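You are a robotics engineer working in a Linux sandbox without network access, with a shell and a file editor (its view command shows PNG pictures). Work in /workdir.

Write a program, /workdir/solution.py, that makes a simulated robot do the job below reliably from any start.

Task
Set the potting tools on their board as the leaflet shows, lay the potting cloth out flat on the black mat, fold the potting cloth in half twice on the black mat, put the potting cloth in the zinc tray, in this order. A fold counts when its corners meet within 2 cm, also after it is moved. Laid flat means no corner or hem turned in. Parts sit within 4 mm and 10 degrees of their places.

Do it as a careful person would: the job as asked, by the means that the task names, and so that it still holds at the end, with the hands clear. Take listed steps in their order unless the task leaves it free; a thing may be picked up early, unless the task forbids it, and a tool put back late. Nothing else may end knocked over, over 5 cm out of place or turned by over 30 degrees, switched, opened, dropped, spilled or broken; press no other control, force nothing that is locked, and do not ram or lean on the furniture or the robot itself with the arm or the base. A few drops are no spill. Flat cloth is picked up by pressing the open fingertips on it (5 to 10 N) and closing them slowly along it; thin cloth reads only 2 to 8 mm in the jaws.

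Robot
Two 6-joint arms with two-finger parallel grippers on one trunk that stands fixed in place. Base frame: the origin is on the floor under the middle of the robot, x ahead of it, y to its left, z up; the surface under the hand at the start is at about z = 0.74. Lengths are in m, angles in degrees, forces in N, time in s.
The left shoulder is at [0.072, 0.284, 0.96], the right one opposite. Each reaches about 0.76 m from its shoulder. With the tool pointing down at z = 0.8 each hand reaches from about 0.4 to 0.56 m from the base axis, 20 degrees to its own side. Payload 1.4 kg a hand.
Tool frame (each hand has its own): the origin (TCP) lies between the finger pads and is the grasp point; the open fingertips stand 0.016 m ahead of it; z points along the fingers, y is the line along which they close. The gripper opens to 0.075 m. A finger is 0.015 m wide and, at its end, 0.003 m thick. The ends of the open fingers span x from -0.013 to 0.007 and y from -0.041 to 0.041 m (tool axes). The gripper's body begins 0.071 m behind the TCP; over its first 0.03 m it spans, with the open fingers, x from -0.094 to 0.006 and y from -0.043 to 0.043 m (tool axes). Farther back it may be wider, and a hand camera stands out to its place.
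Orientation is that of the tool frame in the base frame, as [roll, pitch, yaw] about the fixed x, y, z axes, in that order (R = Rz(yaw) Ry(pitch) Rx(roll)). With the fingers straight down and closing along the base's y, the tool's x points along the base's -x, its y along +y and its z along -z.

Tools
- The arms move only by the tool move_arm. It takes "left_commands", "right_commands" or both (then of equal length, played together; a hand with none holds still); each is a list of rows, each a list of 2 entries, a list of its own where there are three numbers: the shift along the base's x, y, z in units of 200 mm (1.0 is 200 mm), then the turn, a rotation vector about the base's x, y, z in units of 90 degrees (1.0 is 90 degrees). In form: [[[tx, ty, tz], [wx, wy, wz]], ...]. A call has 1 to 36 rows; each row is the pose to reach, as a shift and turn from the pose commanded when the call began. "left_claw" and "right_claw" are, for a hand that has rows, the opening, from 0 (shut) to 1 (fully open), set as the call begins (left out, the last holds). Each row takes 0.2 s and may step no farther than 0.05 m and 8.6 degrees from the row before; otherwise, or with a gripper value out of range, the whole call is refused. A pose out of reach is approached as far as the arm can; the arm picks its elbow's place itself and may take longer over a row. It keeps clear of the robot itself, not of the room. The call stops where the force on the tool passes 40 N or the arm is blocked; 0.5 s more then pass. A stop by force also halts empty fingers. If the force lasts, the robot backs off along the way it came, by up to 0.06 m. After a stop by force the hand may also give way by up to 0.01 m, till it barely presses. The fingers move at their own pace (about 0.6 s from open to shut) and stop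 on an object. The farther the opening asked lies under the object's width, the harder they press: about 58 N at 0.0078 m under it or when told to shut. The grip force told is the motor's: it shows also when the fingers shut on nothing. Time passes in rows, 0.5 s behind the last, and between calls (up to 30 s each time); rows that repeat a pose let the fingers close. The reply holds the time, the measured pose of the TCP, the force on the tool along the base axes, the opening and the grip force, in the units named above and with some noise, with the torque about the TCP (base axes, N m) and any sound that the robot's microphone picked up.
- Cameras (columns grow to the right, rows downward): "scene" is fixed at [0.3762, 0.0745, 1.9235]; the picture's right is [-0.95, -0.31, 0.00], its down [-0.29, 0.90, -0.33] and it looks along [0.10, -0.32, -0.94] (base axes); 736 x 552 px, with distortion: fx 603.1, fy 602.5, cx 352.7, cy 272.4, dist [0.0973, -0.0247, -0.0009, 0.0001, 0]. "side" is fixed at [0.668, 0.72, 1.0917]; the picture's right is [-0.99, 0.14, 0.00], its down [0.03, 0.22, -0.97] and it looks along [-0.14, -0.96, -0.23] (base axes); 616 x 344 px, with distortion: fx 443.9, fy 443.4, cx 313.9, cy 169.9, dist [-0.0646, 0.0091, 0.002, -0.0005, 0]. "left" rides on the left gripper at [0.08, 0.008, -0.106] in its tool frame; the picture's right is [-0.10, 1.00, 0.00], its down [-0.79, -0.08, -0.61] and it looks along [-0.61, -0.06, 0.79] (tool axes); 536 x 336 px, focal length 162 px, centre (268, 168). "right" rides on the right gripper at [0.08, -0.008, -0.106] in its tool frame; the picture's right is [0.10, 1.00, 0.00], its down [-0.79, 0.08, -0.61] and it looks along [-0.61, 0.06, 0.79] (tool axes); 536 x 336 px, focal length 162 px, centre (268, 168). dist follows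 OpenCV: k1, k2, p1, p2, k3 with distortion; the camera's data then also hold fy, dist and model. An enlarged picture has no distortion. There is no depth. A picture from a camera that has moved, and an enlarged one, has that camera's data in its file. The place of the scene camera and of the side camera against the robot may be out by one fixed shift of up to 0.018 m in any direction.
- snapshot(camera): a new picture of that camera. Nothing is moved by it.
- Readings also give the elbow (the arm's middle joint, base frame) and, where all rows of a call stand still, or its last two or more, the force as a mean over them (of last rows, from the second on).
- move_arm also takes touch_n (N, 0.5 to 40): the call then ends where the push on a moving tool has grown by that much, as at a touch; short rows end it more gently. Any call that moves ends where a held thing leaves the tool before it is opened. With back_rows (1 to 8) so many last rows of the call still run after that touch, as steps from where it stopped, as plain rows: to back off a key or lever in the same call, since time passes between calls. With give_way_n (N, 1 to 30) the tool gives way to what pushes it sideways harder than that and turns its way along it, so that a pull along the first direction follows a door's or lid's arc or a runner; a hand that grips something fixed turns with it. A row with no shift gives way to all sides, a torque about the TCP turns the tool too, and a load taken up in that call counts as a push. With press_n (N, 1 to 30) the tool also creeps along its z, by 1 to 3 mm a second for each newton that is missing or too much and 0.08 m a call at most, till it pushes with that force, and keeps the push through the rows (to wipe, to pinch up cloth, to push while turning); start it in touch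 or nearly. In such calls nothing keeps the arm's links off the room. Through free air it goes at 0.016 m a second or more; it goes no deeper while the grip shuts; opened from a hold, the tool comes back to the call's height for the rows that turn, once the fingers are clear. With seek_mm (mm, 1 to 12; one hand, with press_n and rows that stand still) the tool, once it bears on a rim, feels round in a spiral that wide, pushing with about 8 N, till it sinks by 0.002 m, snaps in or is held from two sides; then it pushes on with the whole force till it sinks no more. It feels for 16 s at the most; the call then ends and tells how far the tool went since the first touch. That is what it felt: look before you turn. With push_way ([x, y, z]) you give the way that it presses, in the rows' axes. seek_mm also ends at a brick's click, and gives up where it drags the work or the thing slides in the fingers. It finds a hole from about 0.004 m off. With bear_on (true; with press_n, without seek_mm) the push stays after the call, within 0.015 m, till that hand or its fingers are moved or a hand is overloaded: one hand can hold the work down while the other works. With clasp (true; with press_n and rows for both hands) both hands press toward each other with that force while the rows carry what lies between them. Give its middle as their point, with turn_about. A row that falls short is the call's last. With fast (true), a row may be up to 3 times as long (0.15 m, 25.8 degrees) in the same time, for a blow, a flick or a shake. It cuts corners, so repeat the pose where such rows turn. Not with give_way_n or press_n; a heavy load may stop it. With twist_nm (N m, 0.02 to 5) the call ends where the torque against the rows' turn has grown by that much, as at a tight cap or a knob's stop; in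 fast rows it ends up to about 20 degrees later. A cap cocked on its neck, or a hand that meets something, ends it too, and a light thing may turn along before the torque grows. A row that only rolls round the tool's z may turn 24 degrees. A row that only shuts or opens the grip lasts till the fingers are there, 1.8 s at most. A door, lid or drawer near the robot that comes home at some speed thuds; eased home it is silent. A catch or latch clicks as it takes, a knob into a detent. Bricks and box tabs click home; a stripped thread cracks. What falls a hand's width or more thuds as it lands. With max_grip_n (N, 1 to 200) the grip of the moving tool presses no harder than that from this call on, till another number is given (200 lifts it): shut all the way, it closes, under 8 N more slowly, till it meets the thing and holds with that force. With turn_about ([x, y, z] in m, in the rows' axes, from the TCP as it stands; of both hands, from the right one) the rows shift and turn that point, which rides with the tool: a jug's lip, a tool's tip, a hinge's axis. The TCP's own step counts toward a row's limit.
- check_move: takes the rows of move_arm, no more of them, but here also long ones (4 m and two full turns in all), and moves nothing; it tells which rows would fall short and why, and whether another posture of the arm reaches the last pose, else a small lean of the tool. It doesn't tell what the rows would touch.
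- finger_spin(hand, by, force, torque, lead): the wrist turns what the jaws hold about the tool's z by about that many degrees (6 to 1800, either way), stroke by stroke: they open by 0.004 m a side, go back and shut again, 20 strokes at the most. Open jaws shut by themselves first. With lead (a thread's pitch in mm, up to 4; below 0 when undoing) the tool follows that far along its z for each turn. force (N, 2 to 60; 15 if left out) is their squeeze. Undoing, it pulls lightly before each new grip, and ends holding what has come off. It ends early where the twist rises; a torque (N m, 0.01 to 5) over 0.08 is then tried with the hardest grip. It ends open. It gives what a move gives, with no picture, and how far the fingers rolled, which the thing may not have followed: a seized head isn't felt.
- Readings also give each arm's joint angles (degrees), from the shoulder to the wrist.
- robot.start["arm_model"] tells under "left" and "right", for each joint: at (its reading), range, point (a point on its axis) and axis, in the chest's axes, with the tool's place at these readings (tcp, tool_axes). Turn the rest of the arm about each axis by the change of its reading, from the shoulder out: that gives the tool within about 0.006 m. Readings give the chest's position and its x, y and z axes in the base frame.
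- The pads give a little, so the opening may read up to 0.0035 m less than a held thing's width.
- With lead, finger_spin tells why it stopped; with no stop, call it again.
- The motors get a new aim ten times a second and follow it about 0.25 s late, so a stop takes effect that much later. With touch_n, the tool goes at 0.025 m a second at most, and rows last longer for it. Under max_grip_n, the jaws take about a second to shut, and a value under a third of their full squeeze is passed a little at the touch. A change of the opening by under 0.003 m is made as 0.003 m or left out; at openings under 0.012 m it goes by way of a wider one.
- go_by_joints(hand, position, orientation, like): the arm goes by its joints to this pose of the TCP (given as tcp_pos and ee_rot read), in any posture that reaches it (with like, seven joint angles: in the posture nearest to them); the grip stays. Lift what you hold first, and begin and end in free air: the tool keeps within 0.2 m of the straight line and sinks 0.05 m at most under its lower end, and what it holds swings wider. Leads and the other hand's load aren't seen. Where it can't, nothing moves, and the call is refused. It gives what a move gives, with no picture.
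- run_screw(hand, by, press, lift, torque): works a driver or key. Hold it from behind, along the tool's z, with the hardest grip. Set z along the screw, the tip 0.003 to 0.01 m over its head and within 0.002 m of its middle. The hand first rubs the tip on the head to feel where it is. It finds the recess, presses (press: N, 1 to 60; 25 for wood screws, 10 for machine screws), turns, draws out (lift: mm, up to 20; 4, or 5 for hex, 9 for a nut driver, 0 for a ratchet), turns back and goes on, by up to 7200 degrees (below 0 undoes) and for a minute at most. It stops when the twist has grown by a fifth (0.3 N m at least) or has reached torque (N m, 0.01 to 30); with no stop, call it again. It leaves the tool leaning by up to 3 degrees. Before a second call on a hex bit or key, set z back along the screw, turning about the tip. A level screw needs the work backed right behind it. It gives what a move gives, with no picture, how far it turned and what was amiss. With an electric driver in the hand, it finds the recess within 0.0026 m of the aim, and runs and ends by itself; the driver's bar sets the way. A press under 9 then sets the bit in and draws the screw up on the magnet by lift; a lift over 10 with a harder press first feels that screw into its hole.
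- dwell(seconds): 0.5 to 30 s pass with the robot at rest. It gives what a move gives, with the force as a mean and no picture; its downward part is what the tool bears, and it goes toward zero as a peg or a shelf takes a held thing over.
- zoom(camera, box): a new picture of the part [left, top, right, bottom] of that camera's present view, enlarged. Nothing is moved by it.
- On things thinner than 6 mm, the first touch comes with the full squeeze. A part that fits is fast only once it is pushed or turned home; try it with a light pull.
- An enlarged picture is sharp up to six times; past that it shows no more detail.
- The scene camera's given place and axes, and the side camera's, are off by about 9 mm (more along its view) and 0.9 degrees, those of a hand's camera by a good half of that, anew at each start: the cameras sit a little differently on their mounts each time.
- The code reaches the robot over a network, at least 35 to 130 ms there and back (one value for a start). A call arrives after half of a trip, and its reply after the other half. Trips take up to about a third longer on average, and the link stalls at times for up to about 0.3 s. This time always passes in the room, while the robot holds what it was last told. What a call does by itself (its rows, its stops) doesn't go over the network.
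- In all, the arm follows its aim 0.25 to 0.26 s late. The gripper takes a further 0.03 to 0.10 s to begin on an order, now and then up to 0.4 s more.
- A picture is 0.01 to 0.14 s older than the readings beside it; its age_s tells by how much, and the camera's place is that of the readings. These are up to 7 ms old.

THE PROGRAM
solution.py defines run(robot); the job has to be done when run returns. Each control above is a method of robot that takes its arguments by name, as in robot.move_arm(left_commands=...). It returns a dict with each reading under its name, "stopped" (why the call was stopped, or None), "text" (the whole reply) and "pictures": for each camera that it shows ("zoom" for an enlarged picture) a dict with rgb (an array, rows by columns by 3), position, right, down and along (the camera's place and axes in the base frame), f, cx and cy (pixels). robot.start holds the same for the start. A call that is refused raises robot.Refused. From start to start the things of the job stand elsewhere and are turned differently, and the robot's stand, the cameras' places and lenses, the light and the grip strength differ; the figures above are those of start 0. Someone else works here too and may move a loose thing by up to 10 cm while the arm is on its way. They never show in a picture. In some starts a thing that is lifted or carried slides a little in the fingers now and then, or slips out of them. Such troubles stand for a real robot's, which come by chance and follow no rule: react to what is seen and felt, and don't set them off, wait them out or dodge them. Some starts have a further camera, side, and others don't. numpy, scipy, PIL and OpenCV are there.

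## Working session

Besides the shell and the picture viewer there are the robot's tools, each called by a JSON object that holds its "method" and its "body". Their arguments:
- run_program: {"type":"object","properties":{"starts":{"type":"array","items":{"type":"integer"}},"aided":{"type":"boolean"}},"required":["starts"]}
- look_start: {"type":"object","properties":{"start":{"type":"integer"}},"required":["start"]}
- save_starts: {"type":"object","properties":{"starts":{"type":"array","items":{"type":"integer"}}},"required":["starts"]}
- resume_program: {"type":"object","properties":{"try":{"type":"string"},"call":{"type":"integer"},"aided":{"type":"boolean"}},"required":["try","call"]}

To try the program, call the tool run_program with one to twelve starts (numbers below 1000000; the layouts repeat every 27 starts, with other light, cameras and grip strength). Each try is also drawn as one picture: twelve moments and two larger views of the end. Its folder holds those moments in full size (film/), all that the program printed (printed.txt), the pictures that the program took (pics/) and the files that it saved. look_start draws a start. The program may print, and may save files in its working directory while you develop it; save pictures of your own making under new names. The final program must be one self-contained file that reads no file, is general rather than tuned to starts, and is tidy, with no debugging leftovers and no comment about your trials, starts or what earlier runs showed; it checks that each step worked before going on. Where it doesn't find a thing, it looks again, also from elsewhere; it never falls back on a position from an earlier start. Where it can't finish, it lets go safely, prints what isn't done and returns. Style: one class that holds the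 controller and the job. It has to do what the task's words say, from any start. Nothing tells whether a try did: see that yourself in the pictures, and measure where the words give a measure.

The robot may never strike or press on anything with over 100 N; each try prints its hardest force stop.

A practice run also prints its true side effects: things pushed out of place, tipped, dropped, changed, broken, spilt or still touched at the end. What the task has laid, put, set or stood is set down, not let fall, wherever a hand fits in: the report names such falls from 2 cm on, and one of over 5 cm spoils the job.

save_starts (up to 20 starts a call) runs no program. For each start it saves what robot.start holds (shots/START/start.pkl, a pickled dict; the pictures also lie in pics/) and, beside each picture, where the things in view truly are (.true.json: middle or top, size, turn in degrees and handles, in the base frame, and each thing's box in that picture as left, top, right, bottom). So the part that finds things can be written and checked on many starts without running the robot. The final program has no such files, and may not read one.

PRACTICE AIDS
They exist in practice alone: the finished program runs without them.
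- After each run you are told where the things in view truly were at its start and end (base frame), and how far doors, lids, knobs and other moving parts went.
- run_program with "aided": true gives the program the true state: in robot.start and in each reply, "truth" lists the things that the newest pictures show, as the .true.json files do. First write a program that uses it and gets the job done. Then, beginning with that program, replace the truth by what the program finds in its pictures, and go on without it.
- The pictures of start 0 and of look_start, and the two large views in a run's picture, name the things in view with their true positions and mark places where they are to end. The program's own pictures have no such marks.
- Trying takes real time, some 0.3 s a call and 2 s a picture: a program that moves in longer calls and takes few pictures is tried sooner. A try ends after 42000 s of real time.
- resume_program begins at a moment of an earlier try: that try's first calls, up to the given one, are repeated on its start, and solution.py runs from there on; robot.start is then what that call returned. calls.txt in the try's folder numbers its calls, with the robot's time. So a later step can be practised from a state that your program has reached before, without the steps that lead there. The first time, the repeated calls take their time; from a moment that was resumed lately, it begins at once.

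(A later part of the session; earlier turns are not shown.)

{"method": "resume_program", "body": {"try": "059_start17", "call": 412, "aided": true}}

```text
start 17: the program ran to its end; ended at 794 s after 21 calls; force stops 0; side effects: potting cloth is still touched; picture: runs/063_start17/film.png
truly, at the start (base frame, m): tool board middle [0.461, 0.298, 0.751], turned -112.0 degrees; red mini spade middle [0.61, -0.527, 0.753], turned 103.0 degrees; yellow mini rake middle [0.453, -0.564, 0.754], turned 103.0 degrees; blue mini brush middle [0.663, -0.517, 0.753], turned 103.0 degrees; purple mini dibber middle [0.505, -0.552, 0.753], turned 103.0 degrees; white mini fork middle [0.558, -0.538, 0.753], turned 103.0 degrees; squeeze bottle middle [0.565, -0.403, 0.807], turned 13.0 degrees; air blower middle [0.637, -0.387, 0.8], turned 13.0 degrees; sealed powder tub middle [0.493, -0.42, 0.767], turned 13.0 degrees; twine spool middle [0.421, -0.436, 0.769], turned 13.0 degrees; potting cloth middle [0.507, -0.035, 0.765], its own corners [[0.425, 0.06, 0.743], [0.491, -0.026, 0.743], [0.563, -0.165, 0.743], [0.447, 0.042, 0.751]], 19% lying open; black mat top [0.486, -0.05, 0.742], turned -90.0 degrees; kit tray top [0.548, -0.494, 0.744], turned 13.0 degrees; zinc tray middle [0.548, -0.494, 0.748], turned 13.0 degrees
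truly, at the end (base frame, m): tool board middle [0.47, 0.311, 0.751], turned -114.0 degrees; red mini spade middle [0.61, -0.527, 0.753], turned 103.0 degrees; yellow mini rake middle [0.453, -0.564, 0.754], turned 103.0 degrees; blue mini brush middle [0.663, -0.517, 0.753], turned 103.0 degrees; purple mini dibber middle [0.505, -0.552, 0.753], turned 103.0 degrees; white mini fork middle [0.558, -0.538, 0.753], turned 103.0 degrees; squeeze bottle middle [0.565, -0.403, 0.807], turned 13.0 degrees; air blower middle [0.637, -0.387, 0.8], turned 13.0 degrees; sealed powder tub middle [0.493, -0.42, 0.767], turned 13.0 degrees; twine spool middle [0.421, -0.436, 0.769], turned 13.0 degrees; potting cloth middle [0.476, -0.094, 0.745], its own corners [[0.656, -0.014, 0.744], [0.3, -0.007, 0.744], [0.311, -0.002, 0.744], [0.644, -0.009, 0.744]], 47% lying open; black mat top [0.486, -0.05, 0.742], turned -90.0 degrees; kit tray top [0.548, -0.494, 0.744], turned 13.0 degrees; zinc tray middle [0.548, -0.494, 0.748], turned 13.0 degrees
```

```bash
cd /workdir; cut -c1-220 runs/063_start17/dev.txt | tail -n +5; python fg.py runs/063_start17 1
```

```text
open hand left
   shut s 0 z 1/3 [0, 0] [[-169 24 2] [-180 19 2] [174 31 2] [163 36 2]] MAX 13 [2.2, 3.7]
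   hems moved [ 18.  10. -10. -24.]
real {'snapshot': 2, 'zoom': 1, 'go_by_joints': 9, 'move_arm': 22, 'move_armP': 29} cpu 1Traceback (most recent call last):
  File "/workdir/fg.py", line 4, in <module>
    H=max(i.shape[0] for i in ims);W=max(i.shape[1] for i in ims);ims=[np.pad(i,((0,H-i.shape[0]),(0,W-i.shape[1]),(0,0))) for i in ims];ims+=[0*ims[0]]*(-len(ims)%n)
ValueError: max() iterable argument is empty
```

```bash
cd /workdir && cat > exp/s2.py <<'EOF'
def run(robot):
    j=restore_from(robot,'/workdir/runs/059_start17/ck_412.pkl');j.keep=0;j.robot.n=412
    guarded(body,j);times(j)
def sample_pinch(j,st,g,cell,inset=.028,gap=.05,force=7,off=0.,slow=True,yaw=0,both=True,steps=()):
    way=across(g.u)*np.sign(across(g.u)[0]);closed='left' if g.u@st.facing>0 else 'right';op=OTHER[closed]
    j.robot.snapshot(camera='left');C0=true_corners(j).copy();x=C0[:,:2]@way;far=x>x.mean()
    if not hasattr(j,'x0'): j.x0=x.copy()
    moved=(x-j.x0)[far if cell>0 else ~far].mean()
    at={h:shifted(g.poses[h],lift_to(way*(cell*.0235+moved+(off+.0026 if h==op else -.0026))+(st.facing*(inset-.026) if h==op else 0),0.)) for h in (HANDS if both else [op])}
    at[op]=tip_poses((turn(math.radians(yaw)*UP)@at[op][:3,:3])[None],apply(at[op],FINGERTIP))[0]
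    if min(j.angles_for(h,T)[1] for h,T in at.items())<.02: return log('out of reach',cell)
    for h,T in at.items():
        if norm(j.tip(h)-apply(T,FINGERTIP))>.3: j.travel(h,shifted(T,.04*UP),.05,still=1)
    j.follow({h:[shifted(T,.04*UP)] for h,T in at.items()},.04,still=0);j.work_jaws(at,gap)
    j.touch_down(at,gap,force,.003)
    for s,f in steps: j.work_jaws(at,s,2,**j.push(at,f))
    for grip in ((6,25) if slow else (200,)): j.work_jaws(at,0,max_grip_n=grip,**j.push(at,force))
    j.robot.snapshot(camera='left');log('cell',cell,'inset',inset,'gap',gap,'F',force,'off',off,slow,yaw,both,steps,'->',[round(j.gap(h)*1e3,1) for h in (op,closed)],np.round((true_corners(j)-C0)[:,:2]@way*1e3),np.round((j.tip(op)-apply(at[op],FINGERTIP))*1e3))
    frame(cv2.resize(j.picture(op,[198,80,338,170]).rgb,(280,180)),cell)
    j.work_jaws(at,.05);j.follow({h:[shifted(j.where(h),.04*UP)] for h in at},.025,still=0)
def body(j):
    v=j.cloth_in_sight();st=oblong(v,j.stage[1]);g=min(j.crease_grips(v,st.corners,(0,2),STRIP_INSETS),key=lambda g:g.cost)
    sample_pinch(j,st,g,0,gap=.062)
    sample_pinch(j,st,g,-3)
    sample_pinch(j,st,g,-6)
    sample_pinch(j,st,g,3)
EOF
./mk.sh clib ilib plib s2
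```

```text
(no output)
```

{"method": "resume_program", "body": {"try": "059_start17", "call": 412, "aided": true}}

```text
start 17: the program ran to its end; ended at 861 s after 72 calls; force stops 0; side effects: none; picture: runs/064_start17/film.png
truly, at the start (base frame, m): tool board middle [0.461, 0.298, 0.751], turned -112.0 degrees; red mini spade middle [0.61, -0.527, 0.753], turned 103.0 degrees; yellow mini rake middle [0.453, -0.564, 0.754], turned 103.0 degrees; blue mini brush middle [0.663, -0.517, 0.753], turned 103.0 degrees; purple mini dibber middle [0.505, -0.552, 0.753], turned 103.0 degrees; white mini fork middle [0.558, -0.538, 0.753], turned 103.0 degrees; squeeze bottle middle [0.565, -0.403, 0.807], turned 13.0 degrees; air blower middle [0.637, -0.387, 0.8], turned 13.0 degrees; sealed powder tub middle [0.493, -0.42, 0.767], turned 13.0 degrees; twine spool middle [0.421, -0.436, 0.769], turned 13.0 degrees; potting cloth middle [0.507, -0.035, 0.765], its own corners [[0.425, 0.06, 0.743], [0.491, -0.026, 0.743], [0.563, -0.165, 0.743], [0.447, 0.042, 0.751]], 19% lying open; black mat top [0.486, -0.05, 0.742], turned -90.0 degrees; kit tray top [0.548, -0.494, 0.744], turned 13.0 degrees; zinc tray middle [0.548, -0.494, 0.748], turned 13.0 degrees
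truly, at the end (base frame, m): tool board middle [0.47, 0.311, 0.751], turned -114.0 degrees; red mini spade middle [0.61, -0.527, 0.753], turned 103.0 degrees; yellow mini rake middle [0.453, -0.564, 0.754], turned 103.0 degrees; blue mini brush middle [0.663, -0.517, 0.753], turned 103.0 degrees; purple mini dibber middle [0.505, -0.552, 0.753], turned 103.0 degrees; white mini fork middle [0.558, -0.538, 0.753], turned 103.0 degrees; squeeze bottle middle [0.565, -0.403, 0.807], turned 13.0 degrees; air blower middle [0.637, -0.387, 0.8], turned 13.0 degrees; sealed powder tub middle [0.493, -0.42, 0.767], turned 13.0 degrees; twine spool middle [0.421, -0.436, 0.769], turned 13.0 degrees; potting cloth middle [0.473, -0.085, 0.746], its own corners [[0.644, -0.001, 0.743], [0.308, 0.001, 0.745], [0.319, 0.005, 0.745], [0.642, 0.0, 0.745]], 46% lying open; black mat top [0.486, -0.05, 0.742], turned -90.0 degrees; kit tray top [0.548, -0.494, 0.744], turned 13.0 degrees; zinc tray middle [0.548, -0.494, 0.748], turned 13.0 degrees; leaflet middle [0.829, 0.276, 0.873], turned -91.0 degrees
```

```bash
cd /workdir; cut -c1-220 runs/064_start17/dev.txt; python fg.py runs/064_start17 4
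```

```text
   board share 0.99 [-0.  0.]
cell 0 inset 0.028 gap 0.062 F 7 off 0.0 True 0 True () -> [2.5, 3.7] [-12.  10.  25. -17.] [1. 3. 1.]
   [short] 432 r as the arm can: row 1 (row 1: the arm can't take that pose from this posture; short by 0.0 m and 9.0 degrees) right_tcp_pos: [0.4692, -0.1817, 0.7552] right_ee_rot: [-178.6, -28.0, 87.4] right_ft_fo
cell -3 inset 0.028 gap 0.05 F 7 off 0.0 True 0 True () -> [4.0, 3.4] [-18.  23.  29. -11.] [1. 2. 3.]
cell -6 inset 0.028 gap 0.05 F 7 off 0.0 True 0 True () -> [3.7, 3.7] [ 0. 26. 23. -1.] [-3.  2.  5.]
   [short] 464 r as the arm can: row 1 (row 1: the arm can't take that pose from this posture; short by 0.0 m and 8.0 degrees) right_tcp_pos: [0.3492, -0.1796, 0.7559] right_ee_rot: [-179.8, -28.2, 87.5] right_ft_fo
cell 3 inset 0.028 gap 0.05 F 7 off 0.0 True 0 True () -> [3.7, 2.8] [-20.  -1.   0. -21.] [-1.  3. -1.]
real {'snapshot': 5, 'zoom': 4, 'go_by_joints': 28, 'move_arm': 126, 'move_armP': 119} cpu 1
```

View /workdir/tmp/m.png

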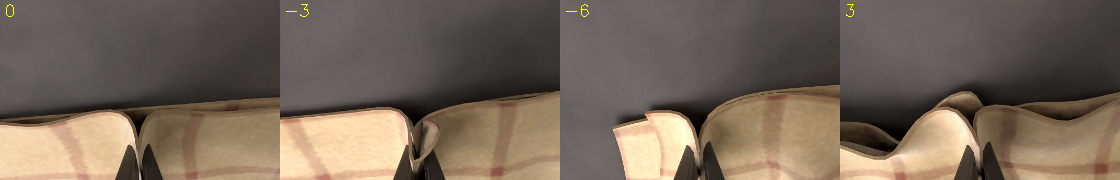

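```bash
cd /workdir && grep -n "corner dist\|pinch\|ROUND\|stroke\|SMOOTH\|stretch\|fold:\|hems" runs/059_start17/dev.txt | head -70 | cut -c1-170
```

```text
20:ROUND 000_round share 0.19 {'left': '0.0', 'right': '0.0'} open 0.19 tshort [346, 268, 219, 139] z [1, 1, 1, 9] t 116 n 64
22:   corner dist [58, 57, 213, 29]
23:   pinch left lean 12 0.0028 [[0, -1, 5], [-3, -1, 1], [3, 0, 1]]
25:   corner dist [216, 107, 49, 164]
26:   pinch right lean 8 0.0028 [[2, 2, 6], [0, 1, 1], [-1, 4, 1]]
27:   stretch 0.184 -> 0.214 0.189 0.0028 0.0028
32:ROUND 001_round share 0.55 {'left': '0.9', 'right': '0.9'} open 0.56 tshort [20, 204, 62, 177] z [1, 1, -5, -1] t 181 n 98
34:   corner dist [316, 306, 185, 45]
35:   pinch left lean 0 0.0025 [[0, 1, 3], [-1, 0, 2], [0, 1, 2]]
37:   corner dist [179, 28, 342, 343]
38:   pinch right lean 20 0.0034 [[-1, 2, 3], [-2, 3, 1], [-1, 5, 2]]
39:   stretch 0.310 -> 0.400 0.371 0.0025 0.0034
45:ROUND 002_round share 0.52 {'left': '1.0', 'right': '1.0'} open 0.54 tshort [78, 236, 49, 121] z [3, 1, 4, 3] t 249 n 134
47:   corner dist [251, 325, 202, 55]
48:   pinch left lean 0 0.0025 [[-1, 0, 2], [-2, 0, 1], [-2, 0, 1]]
50:   corner dist [139, 278, 56, 187]
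51:   pinch right lean 12 0.0025 [[-2, -1, 3], [-3, -1, 1], [-1, 1, 2]]
52:   stretch 0.191 -> 0.221 0.198 0.0025 0.0025
57:ROUND 003_round share 0.67 {'left': '1.0', 'right': '1.0'} open 0.67 tshort [140, 58, 121, 121] z [1, 10, 1, 1] t 317 n 168
59:   corner dist [402, 239, 18, 245]
60:   pinch left lean 8 0.0028 [[-2, 1, 1], [-4, 2, -3], [-8, 10, -2]]
62:   corner dist [53, 281, 366, 220]
63:   pinch right lean 0 0.0025 [[-1, -1, 3], [-1, -1, 2], [0, 1, 2]]
64:   stretch 0.343 -> 0.433 0.403 0.0028 0.0025
70:ROUND 004_round share 0.52 {'left': '1.0', 'right': '1.0'} open 0.53 tshort [77, 116, 131, 37] z [8, 15, 7, 1] t 374 n 199
72:   corner dist [374, 151, 114, 232]
73:   pinch left lean 0 0.0022 [[-3, 1, 2], [-5, 0, 0], [-4, -1, 0]]
75:   corner dist [54, 206, 393, 253]
76:   pinch right lean 0 0.0022 [[-2, -1, 2], [-2, -1, 1], [-4, -1, 2]]
77:   stretch 0.305 -> 0.395 0.362 0.0022 0.0022
83:ROUND 005_round share 0.75 {'left': '1.0', 'right': '1.0'} open 0.75 tshort [100, 9, 67, 204] z [-1, 1, 7, 1] t 434 n 232
85:   corner dist [357, 48, 261, 156]
87:   pinch left lean 0 0.0 [[-1, 2, 0], [-3, 2, -1], [-3, 4, -1]]
89:   corner dist [338, 53, 271, 151]
90:   pinch left lean 0 0.0025 [[-2, -1, 2], [-3, -1, -2], [-4, 0, -2]]
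92:   corner dist [59, 329, 391, 233]
93:   pinch right lean 32 0.0025 [[-2, 2, 5], [-5, 4, -1], [-4, 4, -1]]
94:   stretch 0.301 -> 0.361 0.330 0.0025 0.0025
99:SMOOTH 006_smooth share 0.836 flaw 81 astray 105 [7, 3, 4, 7] [5, 0, 1, 7] [81, 4, 33, 21] [48, 50] open 0.84 tshort [78, 21, 28, 6] z [2, -1, 1, 1] t 518
100:   stroke right [133. -18.   0.] 0 [[1, 0, 4], [2, 0, 3], [133, -12, 0]]
103:SMOOTH 007_smooth share 0.969 flaw 23 astray 36 [1, 3, 3, 3] [6, 0, 0, 4] [23, 0, 2, 16] [9, 20] open 0.97 tshort [20, 20, 4, 2] z [4, 1, 1, 1] t 543
104:   stroke left [-39.  36.   0.] 0 [[-1, 0, 2], [-2, 0, 1], [-28, 31, 1]]
106:SMOOTH 008_smooth share 0.992 flaw 20 astray 19 [0, 3, 5, 3] [4, 1, 0, 1] [20, 4, -4, 2] [6, 10] open 0.99 tshort [17, 5, 2, 5] z [5, 1, 1, 1] t 563
107:   stroke right [-26. -21.   0.] 0 [[-2, -1, 3], [-2, -1, 2], [-16, -17, 3]]
110:SMOOTH 009_smooth share 0.988 flaw 11 astray 12 [1, 3, 4, 3] [4, 0, 0, 2] [7, 9, 3, 0] [-2, 15] open 0.99 tshort [6, 3, 8, 11] z [2, 1, 1, 1] t 579
111:   stroke right [ 15. -19.   0.] 0 [[-1, 0, 2], [-1, 0, 0], [18, -15, 0]]
113:SMOOTH 010_smooth share 1.009 flaw 4 astray 12 [2, 3, 4, 3] [2, 1, 0, 3] [2, 0, -3, 1] [-1, 2] open 1.00 tshort [0, 5, 3, 1] z [2, 1, 1, 1] t 599
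116:   fold: grip 91 mid [ 0.403 -0.043] way -178 [0.  0.1 6.9] tilt [23, 23]
119:   pinch left lean 0 0.0025 [[-1, 0, 1], [-1, 0, -3], [-1, 0, -3]]
120:   pinch right lean 0 0.0025 [[-1, 0, 1], [-2, -1, -1], [-2, -1, -1]]
121:   hems moved [-21. -22.  21.  23.]
130:   stroke right [128.  24.   0.] 27 [[-2, 1, 4], [-3, 1, 3], [127, 25, 1]]
133:   stroke left [-73. -53.   0.] 19 [[-1, 0, 3], [-1, 1, 2], [-69, -46, 4]]
136:   stroke right [ 81. 101.   0.] 27 [[2, 3, 5], [1, 4, 3], [90, 104, 6]]
139:   stroke right [ -30. -127.    0.] 27 [[0, 0, 5], [-1, 0, 5], [-20, -124, 5]]
144:   fold: grip 90 mid [ 0.375 -0.015] way -179 [0.8 0.3 5.7] tilt [27, 34]
147:   pinch left lean 24 0.0025 [[-1, 1, 4], [-3, 2, 1], [-2, 3, 1]]
148:   pinch right lean 28 0.0037 [[-1, 1, 5], [-2, 1, 2], [-3, 2, 3]]
149:   hems moved [ 11. -10. -21.  20.]
153:   stroke right [-53.  -0.   0.] 0 [[-1, 0, 4], [-1, -1, 3], [-42, 6, 4]]
158:   fold: grip 88 mid [ 0.375 -0.001] way 178 [0.8 0.3 6.1] tilt [27, 34]
161:   pinch left lean 24 0.0028 [[0, 0, 4], [-2, 1, 1], [1, 4, 3]]
162:   pinch right lean 28 0.0034 [[-1, 3, 5], [-2, 2, 2], [-1, 3, 3]]
163:   hems moved [ 12.  -9. -19.  24.]
167:   stroke right [53. -2.  0.] 0 [[-1, 0, 2], [-2, 0, 1], [58, -1, 2]]
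170:   stroke right [-24.  -0.   0.] 0 [[0, 1, 5], [0, 1, 4], [-13, 4, 5]]
176:   fold: grip 92 mid [ 0.375 -0.029] way -177 [0.8 0.3 5.5] tilt [27, 34]
179:   pinch left lean 24 0.004 [[0, 0, 4], [-2, 0, 1], [-1, 1, 1]]
180:   pinch right lean 28 0.004 [[-1, 2, 5], [-1, 1, 2], [-2, 2, 3]]
181:   hems moved [ 21. -24. -23.  20.]
```

```bash
cd /workdir && python - <<'EOF'
from ed import *
sub('exp/s1.py',"H=Hold(j,7,.038)","H=Hold(j,7,.06)")
sub('exp/slib.py',"'mat',j.mat[:2,3]","'cost',g.cost,'mat',j.mat[:2,3]")
sub('exp/slib.py',"        j.follow({h:[shifted(s.at[h],max","""        if j.gap(s.open)<.003:
            j.work_jaws(s.at,gap+.004,**j.push(s.at,force));s.rel('undone')
        j.follow({h:[shifted(s.at[h],max""")
EOF
./mk.sh clib ilib plib slib s1; cat > t95.py <<'EOF'
from vl import *
j=job('runs/059_start17/ck_412.pkl')
import glob
v=vload(sorted(glob.glob('runs/059_start17/v_021*'))[0]);v=v[0] if isinstance(v,tuple) else v
st=oblong(v,j.stage[1])
for ins in (.026,.04,.05,.06,.07,.08,.09):
    print(ins,[(round(g.cost,2),[round(np.degrees(np.arccos(-T[2,2]))) for T in g.poses.values()],[np.sign(T[1,0]) for T in g.poses.values()]) for g in j.crease_grips(v,st.corners,(0,2),(HEM_INSET,0,ins,0))])
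EOF
python t95.py
```

```text
0.026 [(0.81, [24, 28], [np.float64(1.0), np.float64(1.0)])]
0.04 [(1.08, [32, 28], [np.float64(1.0), np.float64(1.0)])]
0.05 [(1.23, [36, 28], [np.float64(1.0), np.float64(1.0)])]
0.06 [(1.4, [40, 28], [np.float64(1.0), np.float64(1.0)])]
0.07 [(1.58, [40, 28], [np.float64(1.0), np.float64(1.0)])]
0.08 [(2.17, [40, 28], [np.float64(1.0), np.float64(1.0)])]
0.09 [(2.76, [40, 28], [np.float64(1.0), np.float64(1.0)])]
```

{"method": "resume_program", "body": {"try": "059_start17", "call": 412, "aided": true}}

```text
start 17: the program ran to its end; ended at 794 s after 21 calls; force stops 0; side effects: potting cloth is still touched; picture: runs/065_start17/film.png
truly, at the start (base frame, m): tool board middle [0.461, 0.298, 0.751], turned -112.0 degrees; red mini spade middle [0.61, -0.527, 0.753], turned 103.0 degrees; yellow mini rake middle [0.453, -0.564, 0.754], turned 103.0 degrees; blue mini brush middle [0.663, -0.517, 0.753], turned 103.0 degrees; purple mini dibber middle [0.505, -0.552, 0.753], turned 103.0 degrees; white mini fork middle [0.558, -0.538, 0.753], turned 103.0 degrees; squeeze bottle middle [0.565, -0.403, 0.807], turned 13.0 degrees; air blower middle [0.637, -0.387, 0.8], turned 13.0 degrees; sealed powder tub middle [0.493, -0.42, 0.767], turned 13.0 degrees; twine spool middle [0.421, -0.436, 0.769], turned 13.0 degrees; potting cloth middle [0.507, -0.035, 0.765], its own corners [[0.425, 0.06, 0.743], [0.491, -0.026, 0.743], [0.563, -0.165, 0.743], [0.447, 0.042, 0.751]], 19% lying open; black mat top [0.486, -0.05, 0.742], turned -90.0 degrees; kit tray top [0.548, -0.494, 0.744], turned 13.0 degrees; zinc tray middle [0.548, -0.494, 0.748], turned 13.0 degrees
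truly, at the end (base frame, m): tool board middle [0.47, 0.311, 0.751], turned -114.0 degrees; red mini spade middle [0.61, -0.527, 0.753], turned 103.0 degrees; yellow mini rake middle [0.453, -0.564, 0.754], turned 103.0 degrees; blue mini brush middle [0.663, -0.517, 0.753], turned 103.0 degrees; purple mini dibber middle [0.505, -0.552, 0.753], turned 103.0 degrees; white mini fork middle [0.558, -0.538, 0.753], turned 103.0 degrees; squeeze bottle middle [0.565, -0.403, 0.807], turned 13.0 degrees; air blower middle [0.637, -0.387, 0.8], turned 13.0 degrees; sealed powder tub middle [0.493, -0.42, 0.767], turned 13.0 degrees; twine spool middle [0.421, -0.436, 0.769], turned 13.0 degrees; potting cloth middle [0.484, -0.092, 0.745], its own corners [[0.675, -0.015, 0.744], [0.306, 0.0, 0.743], [0.314, 0.003, 0.744], [0.663, -0.011, 0.744]], 49% lying open; black mat top [0.486, -0.05, 0.742], turned -90.0 degrees; kit tray top [0.548, -0.494, 0.744], turned 13.0 degrees; zinc tray middle [0.548, -0.494, 0.748], turned 13.0 degrees
```

```bash
cd /workdir; cut -c1-220 runs/065_start17/dev.txt | tail -n +5; python fg.py runs/065_start17 1
```

```text
open hand left
   shut s 4 z 2/2 [-1, 0] [[-174 44 2] [-186 40 2] [169 54 1] [161 57 2]] MAX 13 [2.2, 3.4]
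   hems moved [ 16.   8. -12. -23.]
   undone s 10 z 2/2 [-3, 0] [[-193 47 2] [-205 44 2] [159 61 1] [152 65 2]] MAX 12 [53.6, 54.2]
real {'snapshot': 2, 'zoom': 1, 'go_by_joints': 8, 'move_arm': 15, 'move_armP': 32} cpu 1Traceback (most recent call last):
  File "/workdir/fg.py", line 4, in <module>
    H=max(i.shape[0] for i in ims);W=max(i.shape[1] for i in ims);ims=[np.pad(i,((0,H-i.shape[0]),(0,W-i.shape[1]),(0,0))) for i in ims];ims+=[0*ims[0]]*(-len(ims)%n)
ValueError: max() iterable argument is empty
```

```bash
cd /workdir && python - <<'EOF'
s=open('exp/s2.py').read()
s=s[:s.index("    sample_pinch(j,st,g,0,gap")]+"""    sample_pinch(j,st,g,-3)
    sample_pinch(j,st,g,.001)
"""
open('exp/s2.py','w').write(s)
EOF
./mk.sh clib ilib plib s2
```

```text
(no output)
```

{"method": "resume_program", "body": {"try": "059_start17", "call": 412, "aided": true}}

```text
start 17: the program ran to its end; ended at 816 s after 38 calls; force stops 0; side effects: none; picture: runs/066_start17/film.png
truly, at the start (base frame, m): tool board middle [0.461, 0.298, 0.751], turned -112.0 degrees; red mini spade middle [0.61, -0.527, 0.753], turned 103.0 degrees; yellow mini rake middle [0.453, -0.564, 0.754], turned 103.0 degrees; blue mini brush middle [0.663, -0.517, 0.753], turned 103.0 degrees; purple mini dibber middle [0.505, -0.552, 0.753], turned 103.0 degrees; white mini fork middle [0.558, -0.538, 0.753], turned 103.0 degrees; squeeze bottle middle [0.565, -0.403, 0.807], turned 13.0 degrees; air blower middle [0.637, -0.387, 0.8], turned 13.0 degrees; sealed powder tub middle [0.493, -0.42, 0.767], turned 13.0 degrees; twine spool middle [0.421, -0.436, 0.769], turned 13.0 degrees; potting cloth middle [0.507, -0.035, 0.765], its own corners [[0.425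, 0.06, 0.743], [0.491, -0.026, 0.743], [0.563, -0.165, 0.743], [0.447, 0.042, 0.751]], 19% lying open; black mat top [0.486, -0.05, 0.742], turned -90.0 degrees; kit tray top [0.548, -0.494, 0.744], turned 13.0 degrees; zinc tray middle [0.548, -0.494, 0.748], turned 13.0 degrees
truly, at the end (base frame, m): tool board middle [0.47, 0.311, 0.751], turned -114.0 degrees; red mini spade middle [0.61, -0.527, 0.753], turned 103.0 degrees; yellow mini rake middle [0.453, -0.564, 0.754], turned 103.0 degrees; blue mini brush middle [0.663, -0.517, 0.753], turned 103.0 degrees; purple mini dibber middle [0.505, -0.552, 0.753], turned 103.0 degrees; white mini fork middle [0.558, -0.538, 0.753], turned 103.0 degrees; squeeze bottle middle [0.565, -0.403, 0.807], turned 13.0 degrees; air blower middle [0.637, -0.387, 0.8], turned 13.0 degrees; sealed powder tub middle [0.493, -0.42, 0.767], turned 13.0 degrees; twine spool middle [0.421, -0.436, 0.769], turned 13.0 degrees; potting cloth middle [0.472, -0.095, 0.745], its own corners [[0.662, -0.018, 0.745], [0.287, -0.013, 0.743], [0.296, -0.007, 0.744], [0.646, -0.01, 0.743]], 49% lying open; black mat top [0.486, -0.05, 0.742], turned -90.0 degrees; kit tray top [0.548, -0.494, 0.744], turned 13.0 degrees; zinc tray middle [0.548, -0.494, 0.748], turned 13.0 degrees
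```

```bash
cd /workdir; grep -v short runs/066_start17/dev.txt | cut -c1-220; python fg.py runs/066_start17 4; cp tmp/m.png tmp/m1.png; cat t85.py | head -20; ls runs/059_start17/v_01* runs/059_start17/v_02*
```

```text
   board share 0.99 [-0.  0.]
cell -3 inset 0.028 gap 0.05 F 7 off 0.0 True 0 True () -> [5.6, 3.4] [-10.   1.   2. -10.] [0. 1. 3.]
cell 0.001 inset 0.028 gap 0.05 F 7 off 0.0 True 0 True () -> [2.5, 3.4] [ -7.  10.  21. -19.] [-2.  2.  1.]
real {'snapshot': 3, 'zoom': 2, 'go_by_joints': 13, 'move_arm': 62, 'move_armP': 60} cpu 1
exec(open('t70.py').read().split("if __name__")[0])
ims=[]
for f in sys.argv[3:]:
    V=vload(f);ims.append(show(V,int(sys.argv[2]),marks=V.d.get('marks',()),label=f.split('start')[1][:-4].replace('v_','')))
sheet(ims,int(sys.argv[1]))
runs/059_start17/v_010_smooth.pkl
runs/059_start17/v_011_near.pkl
runs/059_start17/v_012_near.pkl
runs/059_start17/v_013_ref.pkl
runs/059_start17/v_014_lift.pkl
runs/059_start17/v_015_lift.pkl
runs/059_start17/v_016_fold1.pkl
runs/059_start17/v_017_strip.pkl
runs/059_start17/v_018_strip.pkl
runs/059_start17/v_019_strip.pkl
runs/059_start17/v_020_strip.pkl
runs/059_start17/v_021_strip.pkl
runs/059_start17/v_022_near.pkl
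runs/059_start17/v_023_near.pkl
runs/059_start17/v_024_ref.pkl
runs/059_start17/v_025_lift.pkl
runs/059_start17/v_026_lift.pkl
runs/059_start17/v_027_strip.pkl
runs/059_start17/v_028_strip.pkl
runs/059_start17/v_029_near.pkl
```

```bash
cd /workdir; python t85.py 3 420 runs/059_start17/v_010_smooth.pkl runs/059_start17/v_016_fold1.pkl runs/059_start17/v_027_strip.pkl; python - <<'EOF'
from PIL import Image
a=Image.open('tmp/m.png');b=Image.open('tmp/m1.png').crop((0,0,560,180)).resize((840,270))
c=Image.new('RGB',(max(a.width,b.width),a.height+b.height));c.paste(a,(0,0));c.paste(b,(0,a.height));c.save('tmp/m.png')
EOF
```

```text
(no output)
```

View /workdir/tmp/m.png

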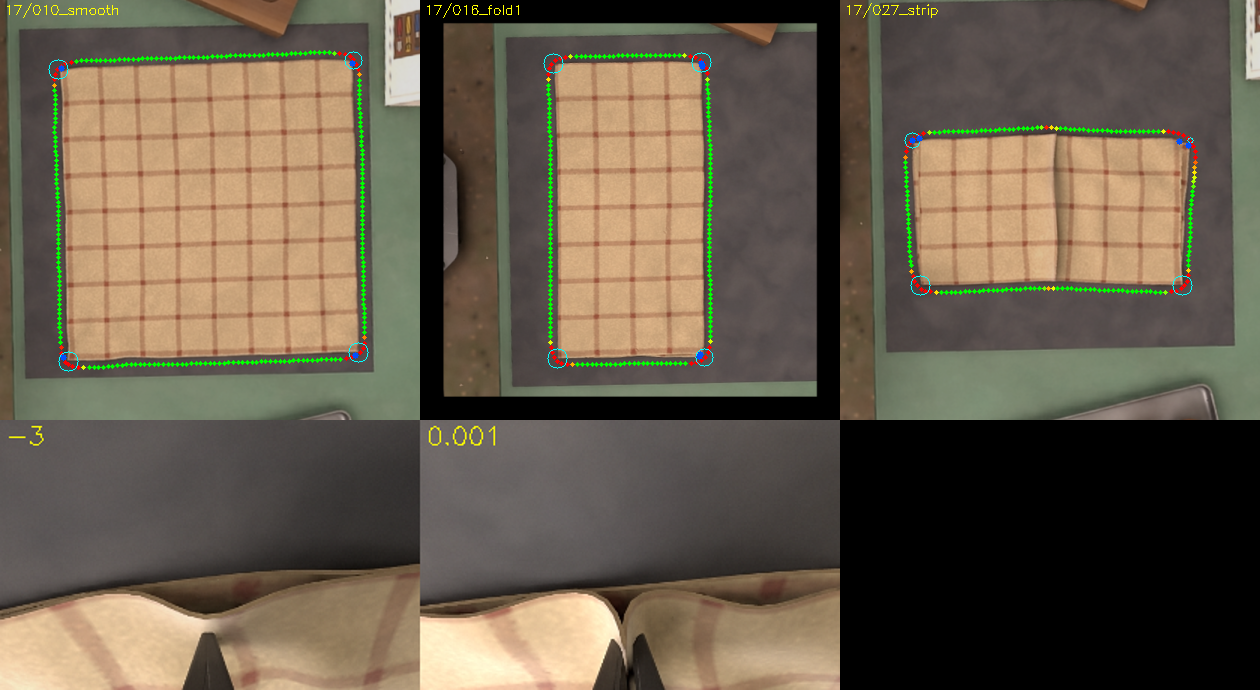

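```bash
cd /workdir
cat > exp/s3.py <<'EOF'
def variant(first):
    done=[int(os.path.basename(os.path.dirname(f))[:3]) for f in glob.glob('/workdir/runs/*/film.png')];return max(done)+1-first
def run(robot):
    j=restore_from(robot,'/workdir/runs/059_start17/ck_412.pkl');j.keep=0;j.robot.n=412
    guarded(body,j);times(j)
def body(j):
    v=j.cloth_in_sight();st=oblong(v,j.stage[1]);k=variant(67)
    g=min(j.crease_grips(v,st.corners,(0,2),(.014,0,.085 if k==2 else .028,0)),key=lambda g:g.cost)
    way=across(g.u)*np.sign(across(g.u)[0]);cl='left' if g.u@st.facing>0 else 'right';op=OTHER[cl];C0=true_corners(j).copy()
    at={h:shifted(g.poses[h],lift_to(way*(.0026 if h==op else -.0026),0.)) for h in HANDS}
    def note(tag):
        frame(cv2.resize(j.picture(op,[188,50,348,170]).rgb,(280,210)),'%d %s'%(k,tag))
        log(k,tag,[round(j.gap(h)*1e3,1) for h in (op,cl)],np.round((true_corners(j)-C0)[:,:2]@way*1e3),np.round((j.tip(op)-apply(at[op],FINGERTIP))*1e3),j.reading[op+'_ft_force'])
    def shut(a,f):
        for grip in (6,25): j.work_jaws(a,0,max_grip_n=grip,**j.push(a,f))
    for h,T in at.items(): j.travel(h,shifted(T,.045*UP),.05,still=1)
    if k==0:
        j.touch_down(at,.05,2,.003);shut(at,2)
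    if k==1:
        j.touch_down(at,.05,7,.003)
        for s in(.046,.042,.038,.034,.028,.02):
            j.work_jaws(at,s,**j.push(at,7))
            if s in(.042,.034,.02): note(s)
        shut(at,7)
    if k==2:
        j.touch_down({cl:at[cl]},.05,7,.003);shut([cl],7);note('closed')
        j.work_jaws([op],.036);j.touch_down({op:at[op]},.036,5,.003);note('down');shut([op],5)
    if k==3:
        j.touch_down(at,.05,16,.003);shut(at,16)
    note('shut')
EOF
./mk.sh clib ilib plib s3; ls runs/066_start17
```

```text
calls.txt
dev.txt
f_000.png
f_001.png
film
film.png
pics
printed.txt
solution.py
```

{"method": "resume_program", "body": {"try": "059_start17", "call": 412, "aided": true}}

```text
start 17: the program ran to its end; ended at 790 s after 16 calls; force stops 0; side effects: potting cloth is still touched; picture: runs/067_start17/film.png
truly, at the start (base frame, m): tool board middle [0.461, 0.298, 0.751], turned -112.0 degrees; red mini spade middle [0.61, -0.527, 0.753], turned 103.0 degrees; yellow mini rake middle [0.453, -0.564, 0.754], turned 103.0 degrees; blue mini brush middle [0.663, -0.517, 0.753], turned 103.0 degrees; purple mini dibber middle [0.505, -0.552, 0.753], turned 103.0 degrees; white mini fork middle [0.558, -0.538, 0.753], turned 103.0 degrees; squeeze bottle middle [0.565, -0.403, 0.807], turned 13.0 degrees; air blower middle [0.637, -0.387, 0.8], turned 13.0 degrees; sealed powder tub middle [0.493, -0.42, 0.767], turned 13.0 degrees; twine spool middle [0.421, -0.436, 0.769], turned 13.0 degrees; potting cloth middle [0.507, -0.035, 0.765], its own corners [[0.425, 0.06, 0.743], [0.491, -0.026, 0.743], [0.563, -0.165, 0.743], [0.447, 0.042, 0.751]], 19% lying open; black mat top [0.486, -0.05, 0.742], turned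 -90.0 degrees; kit tray top [0.548, -0.494, 0.744], turned 13.0 degrees; zinc tray middle [0.548, -0.494, 0.748], turned 13.0 degrees
truly, at the end (base frame, m): tool board middle [0.47, 0.311, 0.751], turned -114.0 degrees; red mini spade middle [0.61, -0.527, 0.753], turned 103.0 degrees; yellow mini rake middle [0.453, -0.564, 0.754], turned 103.0 degrees; blue mini brush middle [0.663, -0.517, 0.753], turned 103.0 degrees; purple mini dibber middle [0.505, -0.552, 0.753], turned 103.0 degrees; white mini fork middle [0.558, -0.538, 0.753], turned 103.0 degrees; squeeze bottle middle [0.565, -0.403, 0.807], turned 13.0 degrees; air blower middle [0.637, -0.387, 0.8], turned 13.0 degrees; sealed powder tub middle [0.493, -0.42, 0.767], turned 13.0 degrees; twine spool middle [0.421, -0.436, 0.769], turned 13.0 degrees; potting cloth middle [0.477, -0.092, 0.745], its own corners [[0.657, -0.011, 0.744], [0.301, -0.006, 0.744], [0.311, -0.002, 0.744], [0.646, -0.006, 0.744]], 47% lying open; black mat top [0.486, -0.05, 0.742], turned -90.0 degrees; kit tray top [0.548, -0.494, 0.744], turned 13.0 degrees; zinc tray middle [0.548, -0.494, 0.748], turned 13.0 degrees
```

{"method": "resume_program", "body": {"try": "059_start17", "call": 412, "aided": true}}

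```text
start 17: the program ran to its end; ended at 797 s after 23 calls; force stops 0; side effects: potting cloth is still touched; picture: runs/068_start17/film.png
truly, at the start (base frame, m): tool board middle [0.461, 0.298, 0.751], turned -112.0 degrees; red mini spade middle [0.61, -0.527, 0.753], turned 103.0 degrees; yellow mini rake middle [0.453, -0.564, 0.754], turned 103.0 degrees; blue mini brush middle [0.663, -0.517, 0.753], turned 103.0 degrees; purple mini dibber middle [0.505, -0.552, 0.753], turned 103.0 degrees; white mini fork middle [0.558, -0.538, 0.753], turned 103.0 degrees; squeeze bottle middle [0.565, -0.403, 0.807], turned 13.0 degrees; air blower middle [0.637, -0.387, 0.8], turned 13.0 degrees; sealed powder tub middle [0.493, -0.42, 0.767], turned 13.0 degrees; twine spool middle [0.421, -0.436, 0.769], turned 13.0 degrees; potting cloth middle [0.507, -0.035, 0.765], its own corners [[0.425, 0.06, 0.743], [0.491, -0.026, 0.743], [0.563, -0.165, 0.743], [0.447, 0.042, 0.751]], 19% lying open; black mat top [0.486, -0.05, 0.742], turned -90.0 degrees; kit tray top [0.548, -0.494, 0.744], turned 13.0 degrees; zinc tray middle [0.548, -0.494, 0.748], turned 13.0 degrees
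truly, at the end (base frame, m): tool board middle [0.47, 0.311, 0.751], turned -114.0 degrees; red mini spade middle [0.61, -0.527, 0.753], turned 103.0 degrees; yellow mini rake middle [0.453, -0.564, 0.754], turned 103.0 degrees; blue mini brush middle [0.663, -0.517, 0.753], turned 103.0 degrees; purple mini dibber middle [0.505, -0.552, 0.753], turned 103.0 degrees; white mini fork middle [0.558, -0.538, 0.753], turned 103.0 degrees; squeeze bottle middle [0.565, -0.403, 0.807], turned 13.0 degrees; air blower middle [0.637, -0.387, 0.8], turned 13.0 degrees; sealed powder tub middle [0.493, -0.42, 0.767], turned 13.0 degrees; twine spool middle [0.421, -0.436, 0.769], turned 13.0 degrees; potting cloth middle [0.476, -0.092, 0.745], its own corners [[0.654, -0.01, 0.744], [0.3, -0.01, 0.743], [0.311, -0.005, 0.744], [0.642, -0.004, 0.743]], 47% lying open; black mat top [0.486, -0.05, 0.742], turned -90.0 degrees; kit tray top [0.548, -0.494, 0.744], turned 13.0 degrees; zinc tray middle [0.548, -0.494, 0.748], turned 13.0 degrees
```

{"method": "resume_program", "body": {"try": "059_start17", "call": 412, "aided": true}}

```text
start 17: the program ran to its end; ended at 800 s after 25 calls; force stops 0; side effects: potting cloth is still touched; picture: runs/069_start17/film.png
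truly, at the start (base frame, m): tool board middle [0.461, 0.298, 0.751], turned -112.0 degrees; red mini spade middle [0.61, -0.527, 0.753], turned 103.0 degrees; yellow mini rake middle [0.453, -0.564, 0.754], turned 103.0 degrees; blue mini brush middle [0.663, -0.517, 0.753], turned 103.0 degrees; purple mini dibber middle [0.505, -0.552, 0.753], turned 103.0 degrees; white mini fork middle [0.558, -0.538, 0.753], turned 103.0 degrees; squeeze bottle middle [0.565, -0.403, 0.807], turned 13.0 degrees; air blower middle [0.637, -0.387, 0.8], turned 13.0 degrees; sealed powder tub middle [0.493, -0.42, 0.767], turned 13.0 degrees; twine spool middle [0.421, -0.436, 0.769], turned 13.0 degrees; potting cloth middle [0.507, -0.035, 0.765], its own corners [[0.425, 0.06, 0.743], [0.491, -0.026, 0.743], [0.563, -0.165, 0.743], [0.447, 0.042, 0.751]], 19% lying open; black mat top [0.486, -0.05, 0.742], turned -90.0 degrees; kit tray top [0.548, -0.494, 0.744], turned 13.0 degrees; zinc tray middle [0.548, -0.494, 0.748], turned 13.0 degrees
truly, at the end (base frame, m): tool board middle [0.47, 0.311, 0.751], turned -114.0 degrees; red mini spade middle [0.61, -0.527, 0.753], turned 103.0 degrees; yellow mini rake middle [0.453, -0.564, 0.754], turned 103.0 degrees; blue mini brush middle [0.663, -0.517, 0.753], turned 103.0 degrees; purple mini dibber middle [0.505, -0.552, 0.753], turned 103.0 degrees; white mini fork middle [0.558, -0.538, 0.753], turned 103.0 degrees; squeeze bottle middle [0.565, -0.403, 0.807], turned 13.0 degrees; air blower middle [0.637, -0.387, 0.8], turned 13.0 degrees; sealed powder tub middle [0.493, -0.42, 0.767], turned 13.0 degrees; twine spool middle [0.421, -0.436, 0.769], turned 13.0 degrees; potting cloth middle [0.478, -0.096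, 0.745], its own corners [[0.653, -0.018, 0.743], [0.312, -0.009, 0.743], [0.31, -0.011, 0.744], [0.65, -0.016, 0.744]], 46% lying open; black mat top [0.486, -0.05, 0.742], turned -90.0 degrees; kit tray top [0.548, -0.494, 0.744], turned 13.0 degrees; zinc tray middle [0.548, -0.494, 0.748], turned 13.0 degrees
```

{"method": "resume_program", "body": {"try": "059_start17", "call": 412, "aided": true}}

```text
start 17: the program ran to its end; ended at 790 s after 16 calls; force stops 0; side effects: potting cloth is still touched; picture: runs/070_start17/film.png
truly, at the start (base frame, m): tool board middle [0.461, 0.298, 0.751], turned -112.0 degrees; red mini spade middle [0.61, -0.527, 0.753], turned 103.0 degrees; yellow mini rake middle [0.453, -0.564, 0.754], turned 103.0 degrees; blue mini brush middle [0.663, -0.517, 0.753], turned 103.0 degrees; purple mini dibber middle [0.505, -0.552, 0.753], turned 103.0 degrees; white mini fork middle [0.558, -0.538, 0.753], turned 103.0 degrees; squeeze bottle middle [0.565, -0.403, 0.807], turned 13.0 degrees; air blower middle [0.637, -0.387, 0.8], turned 13.0 degrees; sealed powder tub middle [0.493, -0.42, 0.767], turned 13.0 degrees; twine spool middle [0.421, -0.436, 0.769], turned 13.0 degrees; potting cloth middle [0.507, -0.035, 0.765], its own corners [[0.425, 0.06, 0.743], [0.491, -0.026, 0.743], [0.563, -0.165, 0.743], [0.447, 0.042, 0.751]], 19% lying open; black mat top [0.486, -0.05, 0.742], turned -90.0 degrees; kit tray top [0.548, -0.494, 0.744], turned 13.0 degrees; zinc tray middle [0.548, -0.494, 0.748], turned 13.0 degrees
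truly, at the end (base frame, m): tool board middle [0.47, 0.311, 0.751], turned -114.0 degrees; red mini spade middle [0.61, -0.527, 0.753], turned 103.0 degrees; yellow mini rake middle [0.453, -0.564, 0.754], turned 103.0 degrees; blue mini brush middle [0.663, -0.517, 0.753], turned 103.0 degrees; purple mini dibber middle [0.505, -0.552, 0.753], turned 103.0 degrees; white mini fork middle [0.558, -0.538, 0.753], turned 103.0 degrees; squeeze bottle middle [0.565, -0.403, 0.807], turned 13.0 degrees; air blower middle [0.637, -0.387, 0.8], turned 13.0 degrees; sealed powder tub middle [0.493, -0.42, 0.767], turned 13.0 degrees; twine spool middle [0.421, -0.436, 0.769], turned 13.0 degrees; potting cloth middle [0.475, -0.093, 0.745], its own corners [[0.655, -0.012, 0.744], [0.303, -0.008, 0.743], [0.301, -0.011, 0.744], [0.644, -0.007, 0.744]], 47% lying open; black mat top [0.486, -0.05, 0.742], turned -90.0 degrees; kit tray top [0.548, -0.494, 0.744], turned 13.0 degrees; zinc tray middle [0.548, -0.494, 0.748], turned 13.0 degrees
```

```bash
cd /workdir; cat runs/06[789]*/dev.txt runs/070*/dev.txt | grep -v "short\|board\|real" | cut -c1-200; cat > fgs.py <<'EOF'
import sys,glob,numpy as np
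from PIL import Image
n=int(sys.argv[1]);ims=[np.array(Image.open(f).convert('RGB')) for d in sys.argv[2:] for f in sorted(glob.glob(d+'/f_*.png'))]
H=max(i.shape[0] for i in ims);W=max(i.shape[1] for i in ims);ims=[np.pad(i,((0,H-i.shape[0]),(0,W-i.shape[1]),(0,0))) for i in ims];ims+=[0*ims[0]]*(-len(ims)%n)
Image.fromarray(np.vstack([np.hstack(ims[i:i+n]) for i in range(0,len(ims),n)])).save('tmp/m.png')
EOF
python fgs.py 5 runs/06[789]* runs/070*
```

```text
0 shut [2.5, 4.0] [ -9.  11.  24. -16.] [1. 2. 3.] [-2.4, 1.2, 4.1]
1 0.042 [42.2, 41.8] [-6.  4.  4. -6.] [-3.  3.  1.] [-2.1, 0.6, 9.2]
1 0.034 [33.2, 34.4] [ -9.   7.   7. -10.] [-3.  3.  1.] [-2.6, -0.3, 9.1]
1 0.02 [19.5, 19.8] [-11.  10.  14. -14.] [-2.  3.  1.] [1.3, -1.0, 9.6]
1 shut [2.5, 3.4] [-12.  10.  24. -20.] [-2.  3.  1.] [-0.7, -1.7, 10.0]
2 closed [49.6, 3.4] [-3.  3.  4. -3.] [-5. -5. 40.] [-2.6, 1.5, 1.4]
2 down [34.7, 3.4] [-3.  3.  4. -3.] [-2. -0.  2.] [-1.5, 0.7, 7.6]
2 shut [4.3, 3.4] [-13.  22.  23. -12.] [-2. -1.  2.] [-1.9, 1.3, 7.6]
3 shut [17.7, 5.9] [-11.  13.  14. -18.] [-7.  2. -2.] [-2.0, -0.3, 18.7]
```

View /workdir/tmp/m.png

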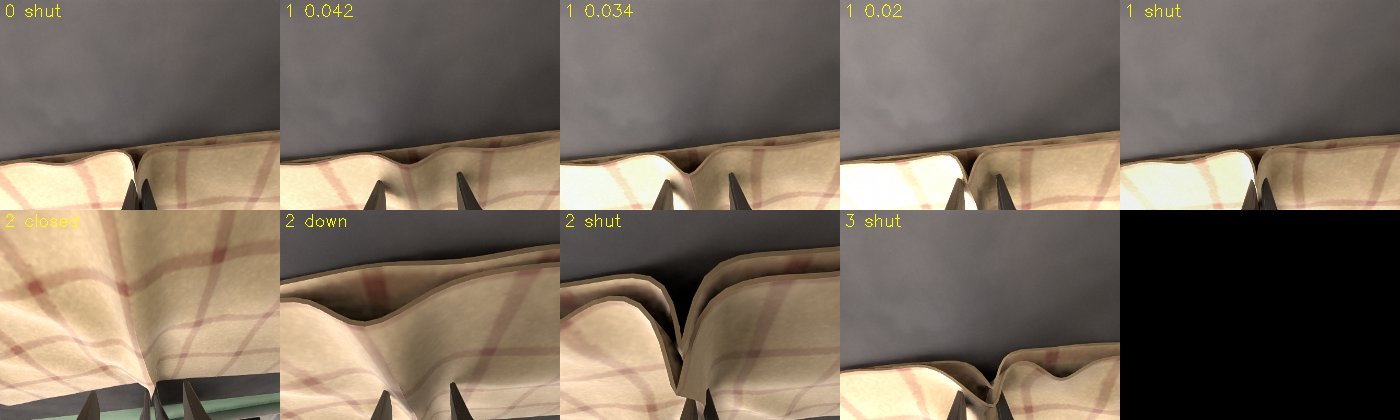

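```bash
cd /workdir
python - <<'EOF'
from ed import *
s=open('exp/slib.py').read()
a=s.index("        groups=[s.at]");b=s.index("    def rel(s,tag):")
s=s[:a]+"""        g2=min(j.crease_grips(v,st.corners,(0,2),(HEM_INSET,0,.085,0)),key=lambda g:g.cost);op,cl=s.open,s.closed
        mid=shifted(g2.poses[op],lift_to(shifts[op]/2+shifts[cl]/2,0.))
        def shut(h,f):
            for grip in (6,25): j.work_jaws([h],0,max_grip_n=grip,**j.push([h],f))
        j.touch_down({cl:s.at[cl]},gap,7,.003);shut(cl,7)
        j.follow({op:[shifted(mid,.045*UP)]},still=0);j.work_jaws([op],.036);j.touch_down({op:mid},.036,5,.003);shut(op,5);s.rel('mid')
        j.work_jaws([op],.022);j.follow({op:[shifted(mid,.006*UP),shifted(s.at[op],.005*UP)]},.02);j.settle(op,shifted(s.at[op],.004*UP),.002,2)
        j.work_jaws([op],0,2,max_grip_n=25)
        if pics: s.close_up('shut')
        s.rel('shut');log('   hems moved',np.round((true_corners(j)-s.C0)[s.order,:2]@s.way*1e3))
"""+s[b:]
s="""def variant(first):
    done=[int(os.path.basename(os.path.dirname(f))[:3]) for f in glob.glob('/workdir/runs/*/film.png')];return max(done)+1-first
"""+s
open('exp/slib.py','w').write(s)
sub('exp/s1.py',"H=Hold(j,7,.06)","H=Hold(j,7,.022,pics=True)")
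EOF
./mk.sh clib ilib plib slib s1
```

```text
(no output)
```

{"method": "resume_program", "body": {"try": "059_start17", "call": 412, "aided": true}}

```text
start 17: the program ran to its end; ended at 826 s after 60 calls; force stops 0; side effects: potting cloth is still touched; picture: runs/071_start17/film.png
truly, at the start (base frame, m): tool board middle [0.461, 0.298, 0.751], turned -112.0 degrees; red mini spade middle [0.61, -0.527, 0.753], turned 103.0 degrees; yellow mini rake middle [0.453, -0.564, 0.754], turned 103.0 degrees; blue mini brush middle [0.663, -0.517, 0.753], turned 103.0 degrees; purple mini dibber middle [0.505, -0.552, 0.753], turned 103.0 degrees; white mini fork middle [0.558, -0.538, 0.753], turned 103.0 degrees; squeeze bottle middle [0.565, -0.403, 0.807], turned 13.0 degrees; air blower middle [0.637, -0.387, 0.8], turned 13.0 degrees; sealed powder tub middle [0.493, -0.42, 0.767], turned 13.0 degrees; twine spool middle [0.421, -0.436, 0.769], turned 13.0 degrees; potting cloth middle [0.507, -0.035, 0.765], its own corners [[0.425, 0.06, 0.743], [0.491, -0.026, 0.743], [0.563, -0.165, 0.743], [0.447, 0.042, 0.751]], 19% lying open; black mat top [0.486, -0.05, 0.742], turned -90.0 degrees; kit tray top [0.548, -0.494, 0.744], turned 13.0 degrees; zinc tray middle [0.548, -0.494, 0.748], turned 13.0 degrees
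truly, at the end (base frame, m): tool board middle [0.47, 0.311, 0.751], turned -114.0 degrees; red mini spade middle [0.61, -0.527, 0.753], turned 103.0 degrees; yellow mini rake middle [0.453, -0.564, 0.754], turned 103.0 degrees; blue mini brush middle [0.663, -0.517, 0.753], turned 103.0 degrees; purple mini dibber middle [0.505, -0.552, 0.753], turned 103.0 degrees; white mini fork middle [0.558, -0.538, 0.753], turned 103.0 degrees; squeeze bottle middle [0.565, -0.403, 0.807], turned 13.0 degrees; air blower middle [0.637, -0.387, 0.8], turned 13.0 degrees; sealed powder tub middle [0.493, -0.42, 0.767], turned 13.0 degrees; twine spool middle [0.421, -0.436, 0.769], turned 13.0 degrees; potting cloth middle [0.323, -0.103, 0.785], its own corners [[0.423, -0.058, 0.743], [0.381, -0.05, 0.743], [0.376, -0.044, 0.743], [0.425, -0.056, 0.744]], 16% lying open; black mat top [0.486, -0.05, 0.742], turned -90.0 degrees; kit tray top [0.548, -0.494, 0.744], turned 13.0 degrees; zinc tray middle [0.548, -0.494, 0.748], turned 13.0 degrees
```

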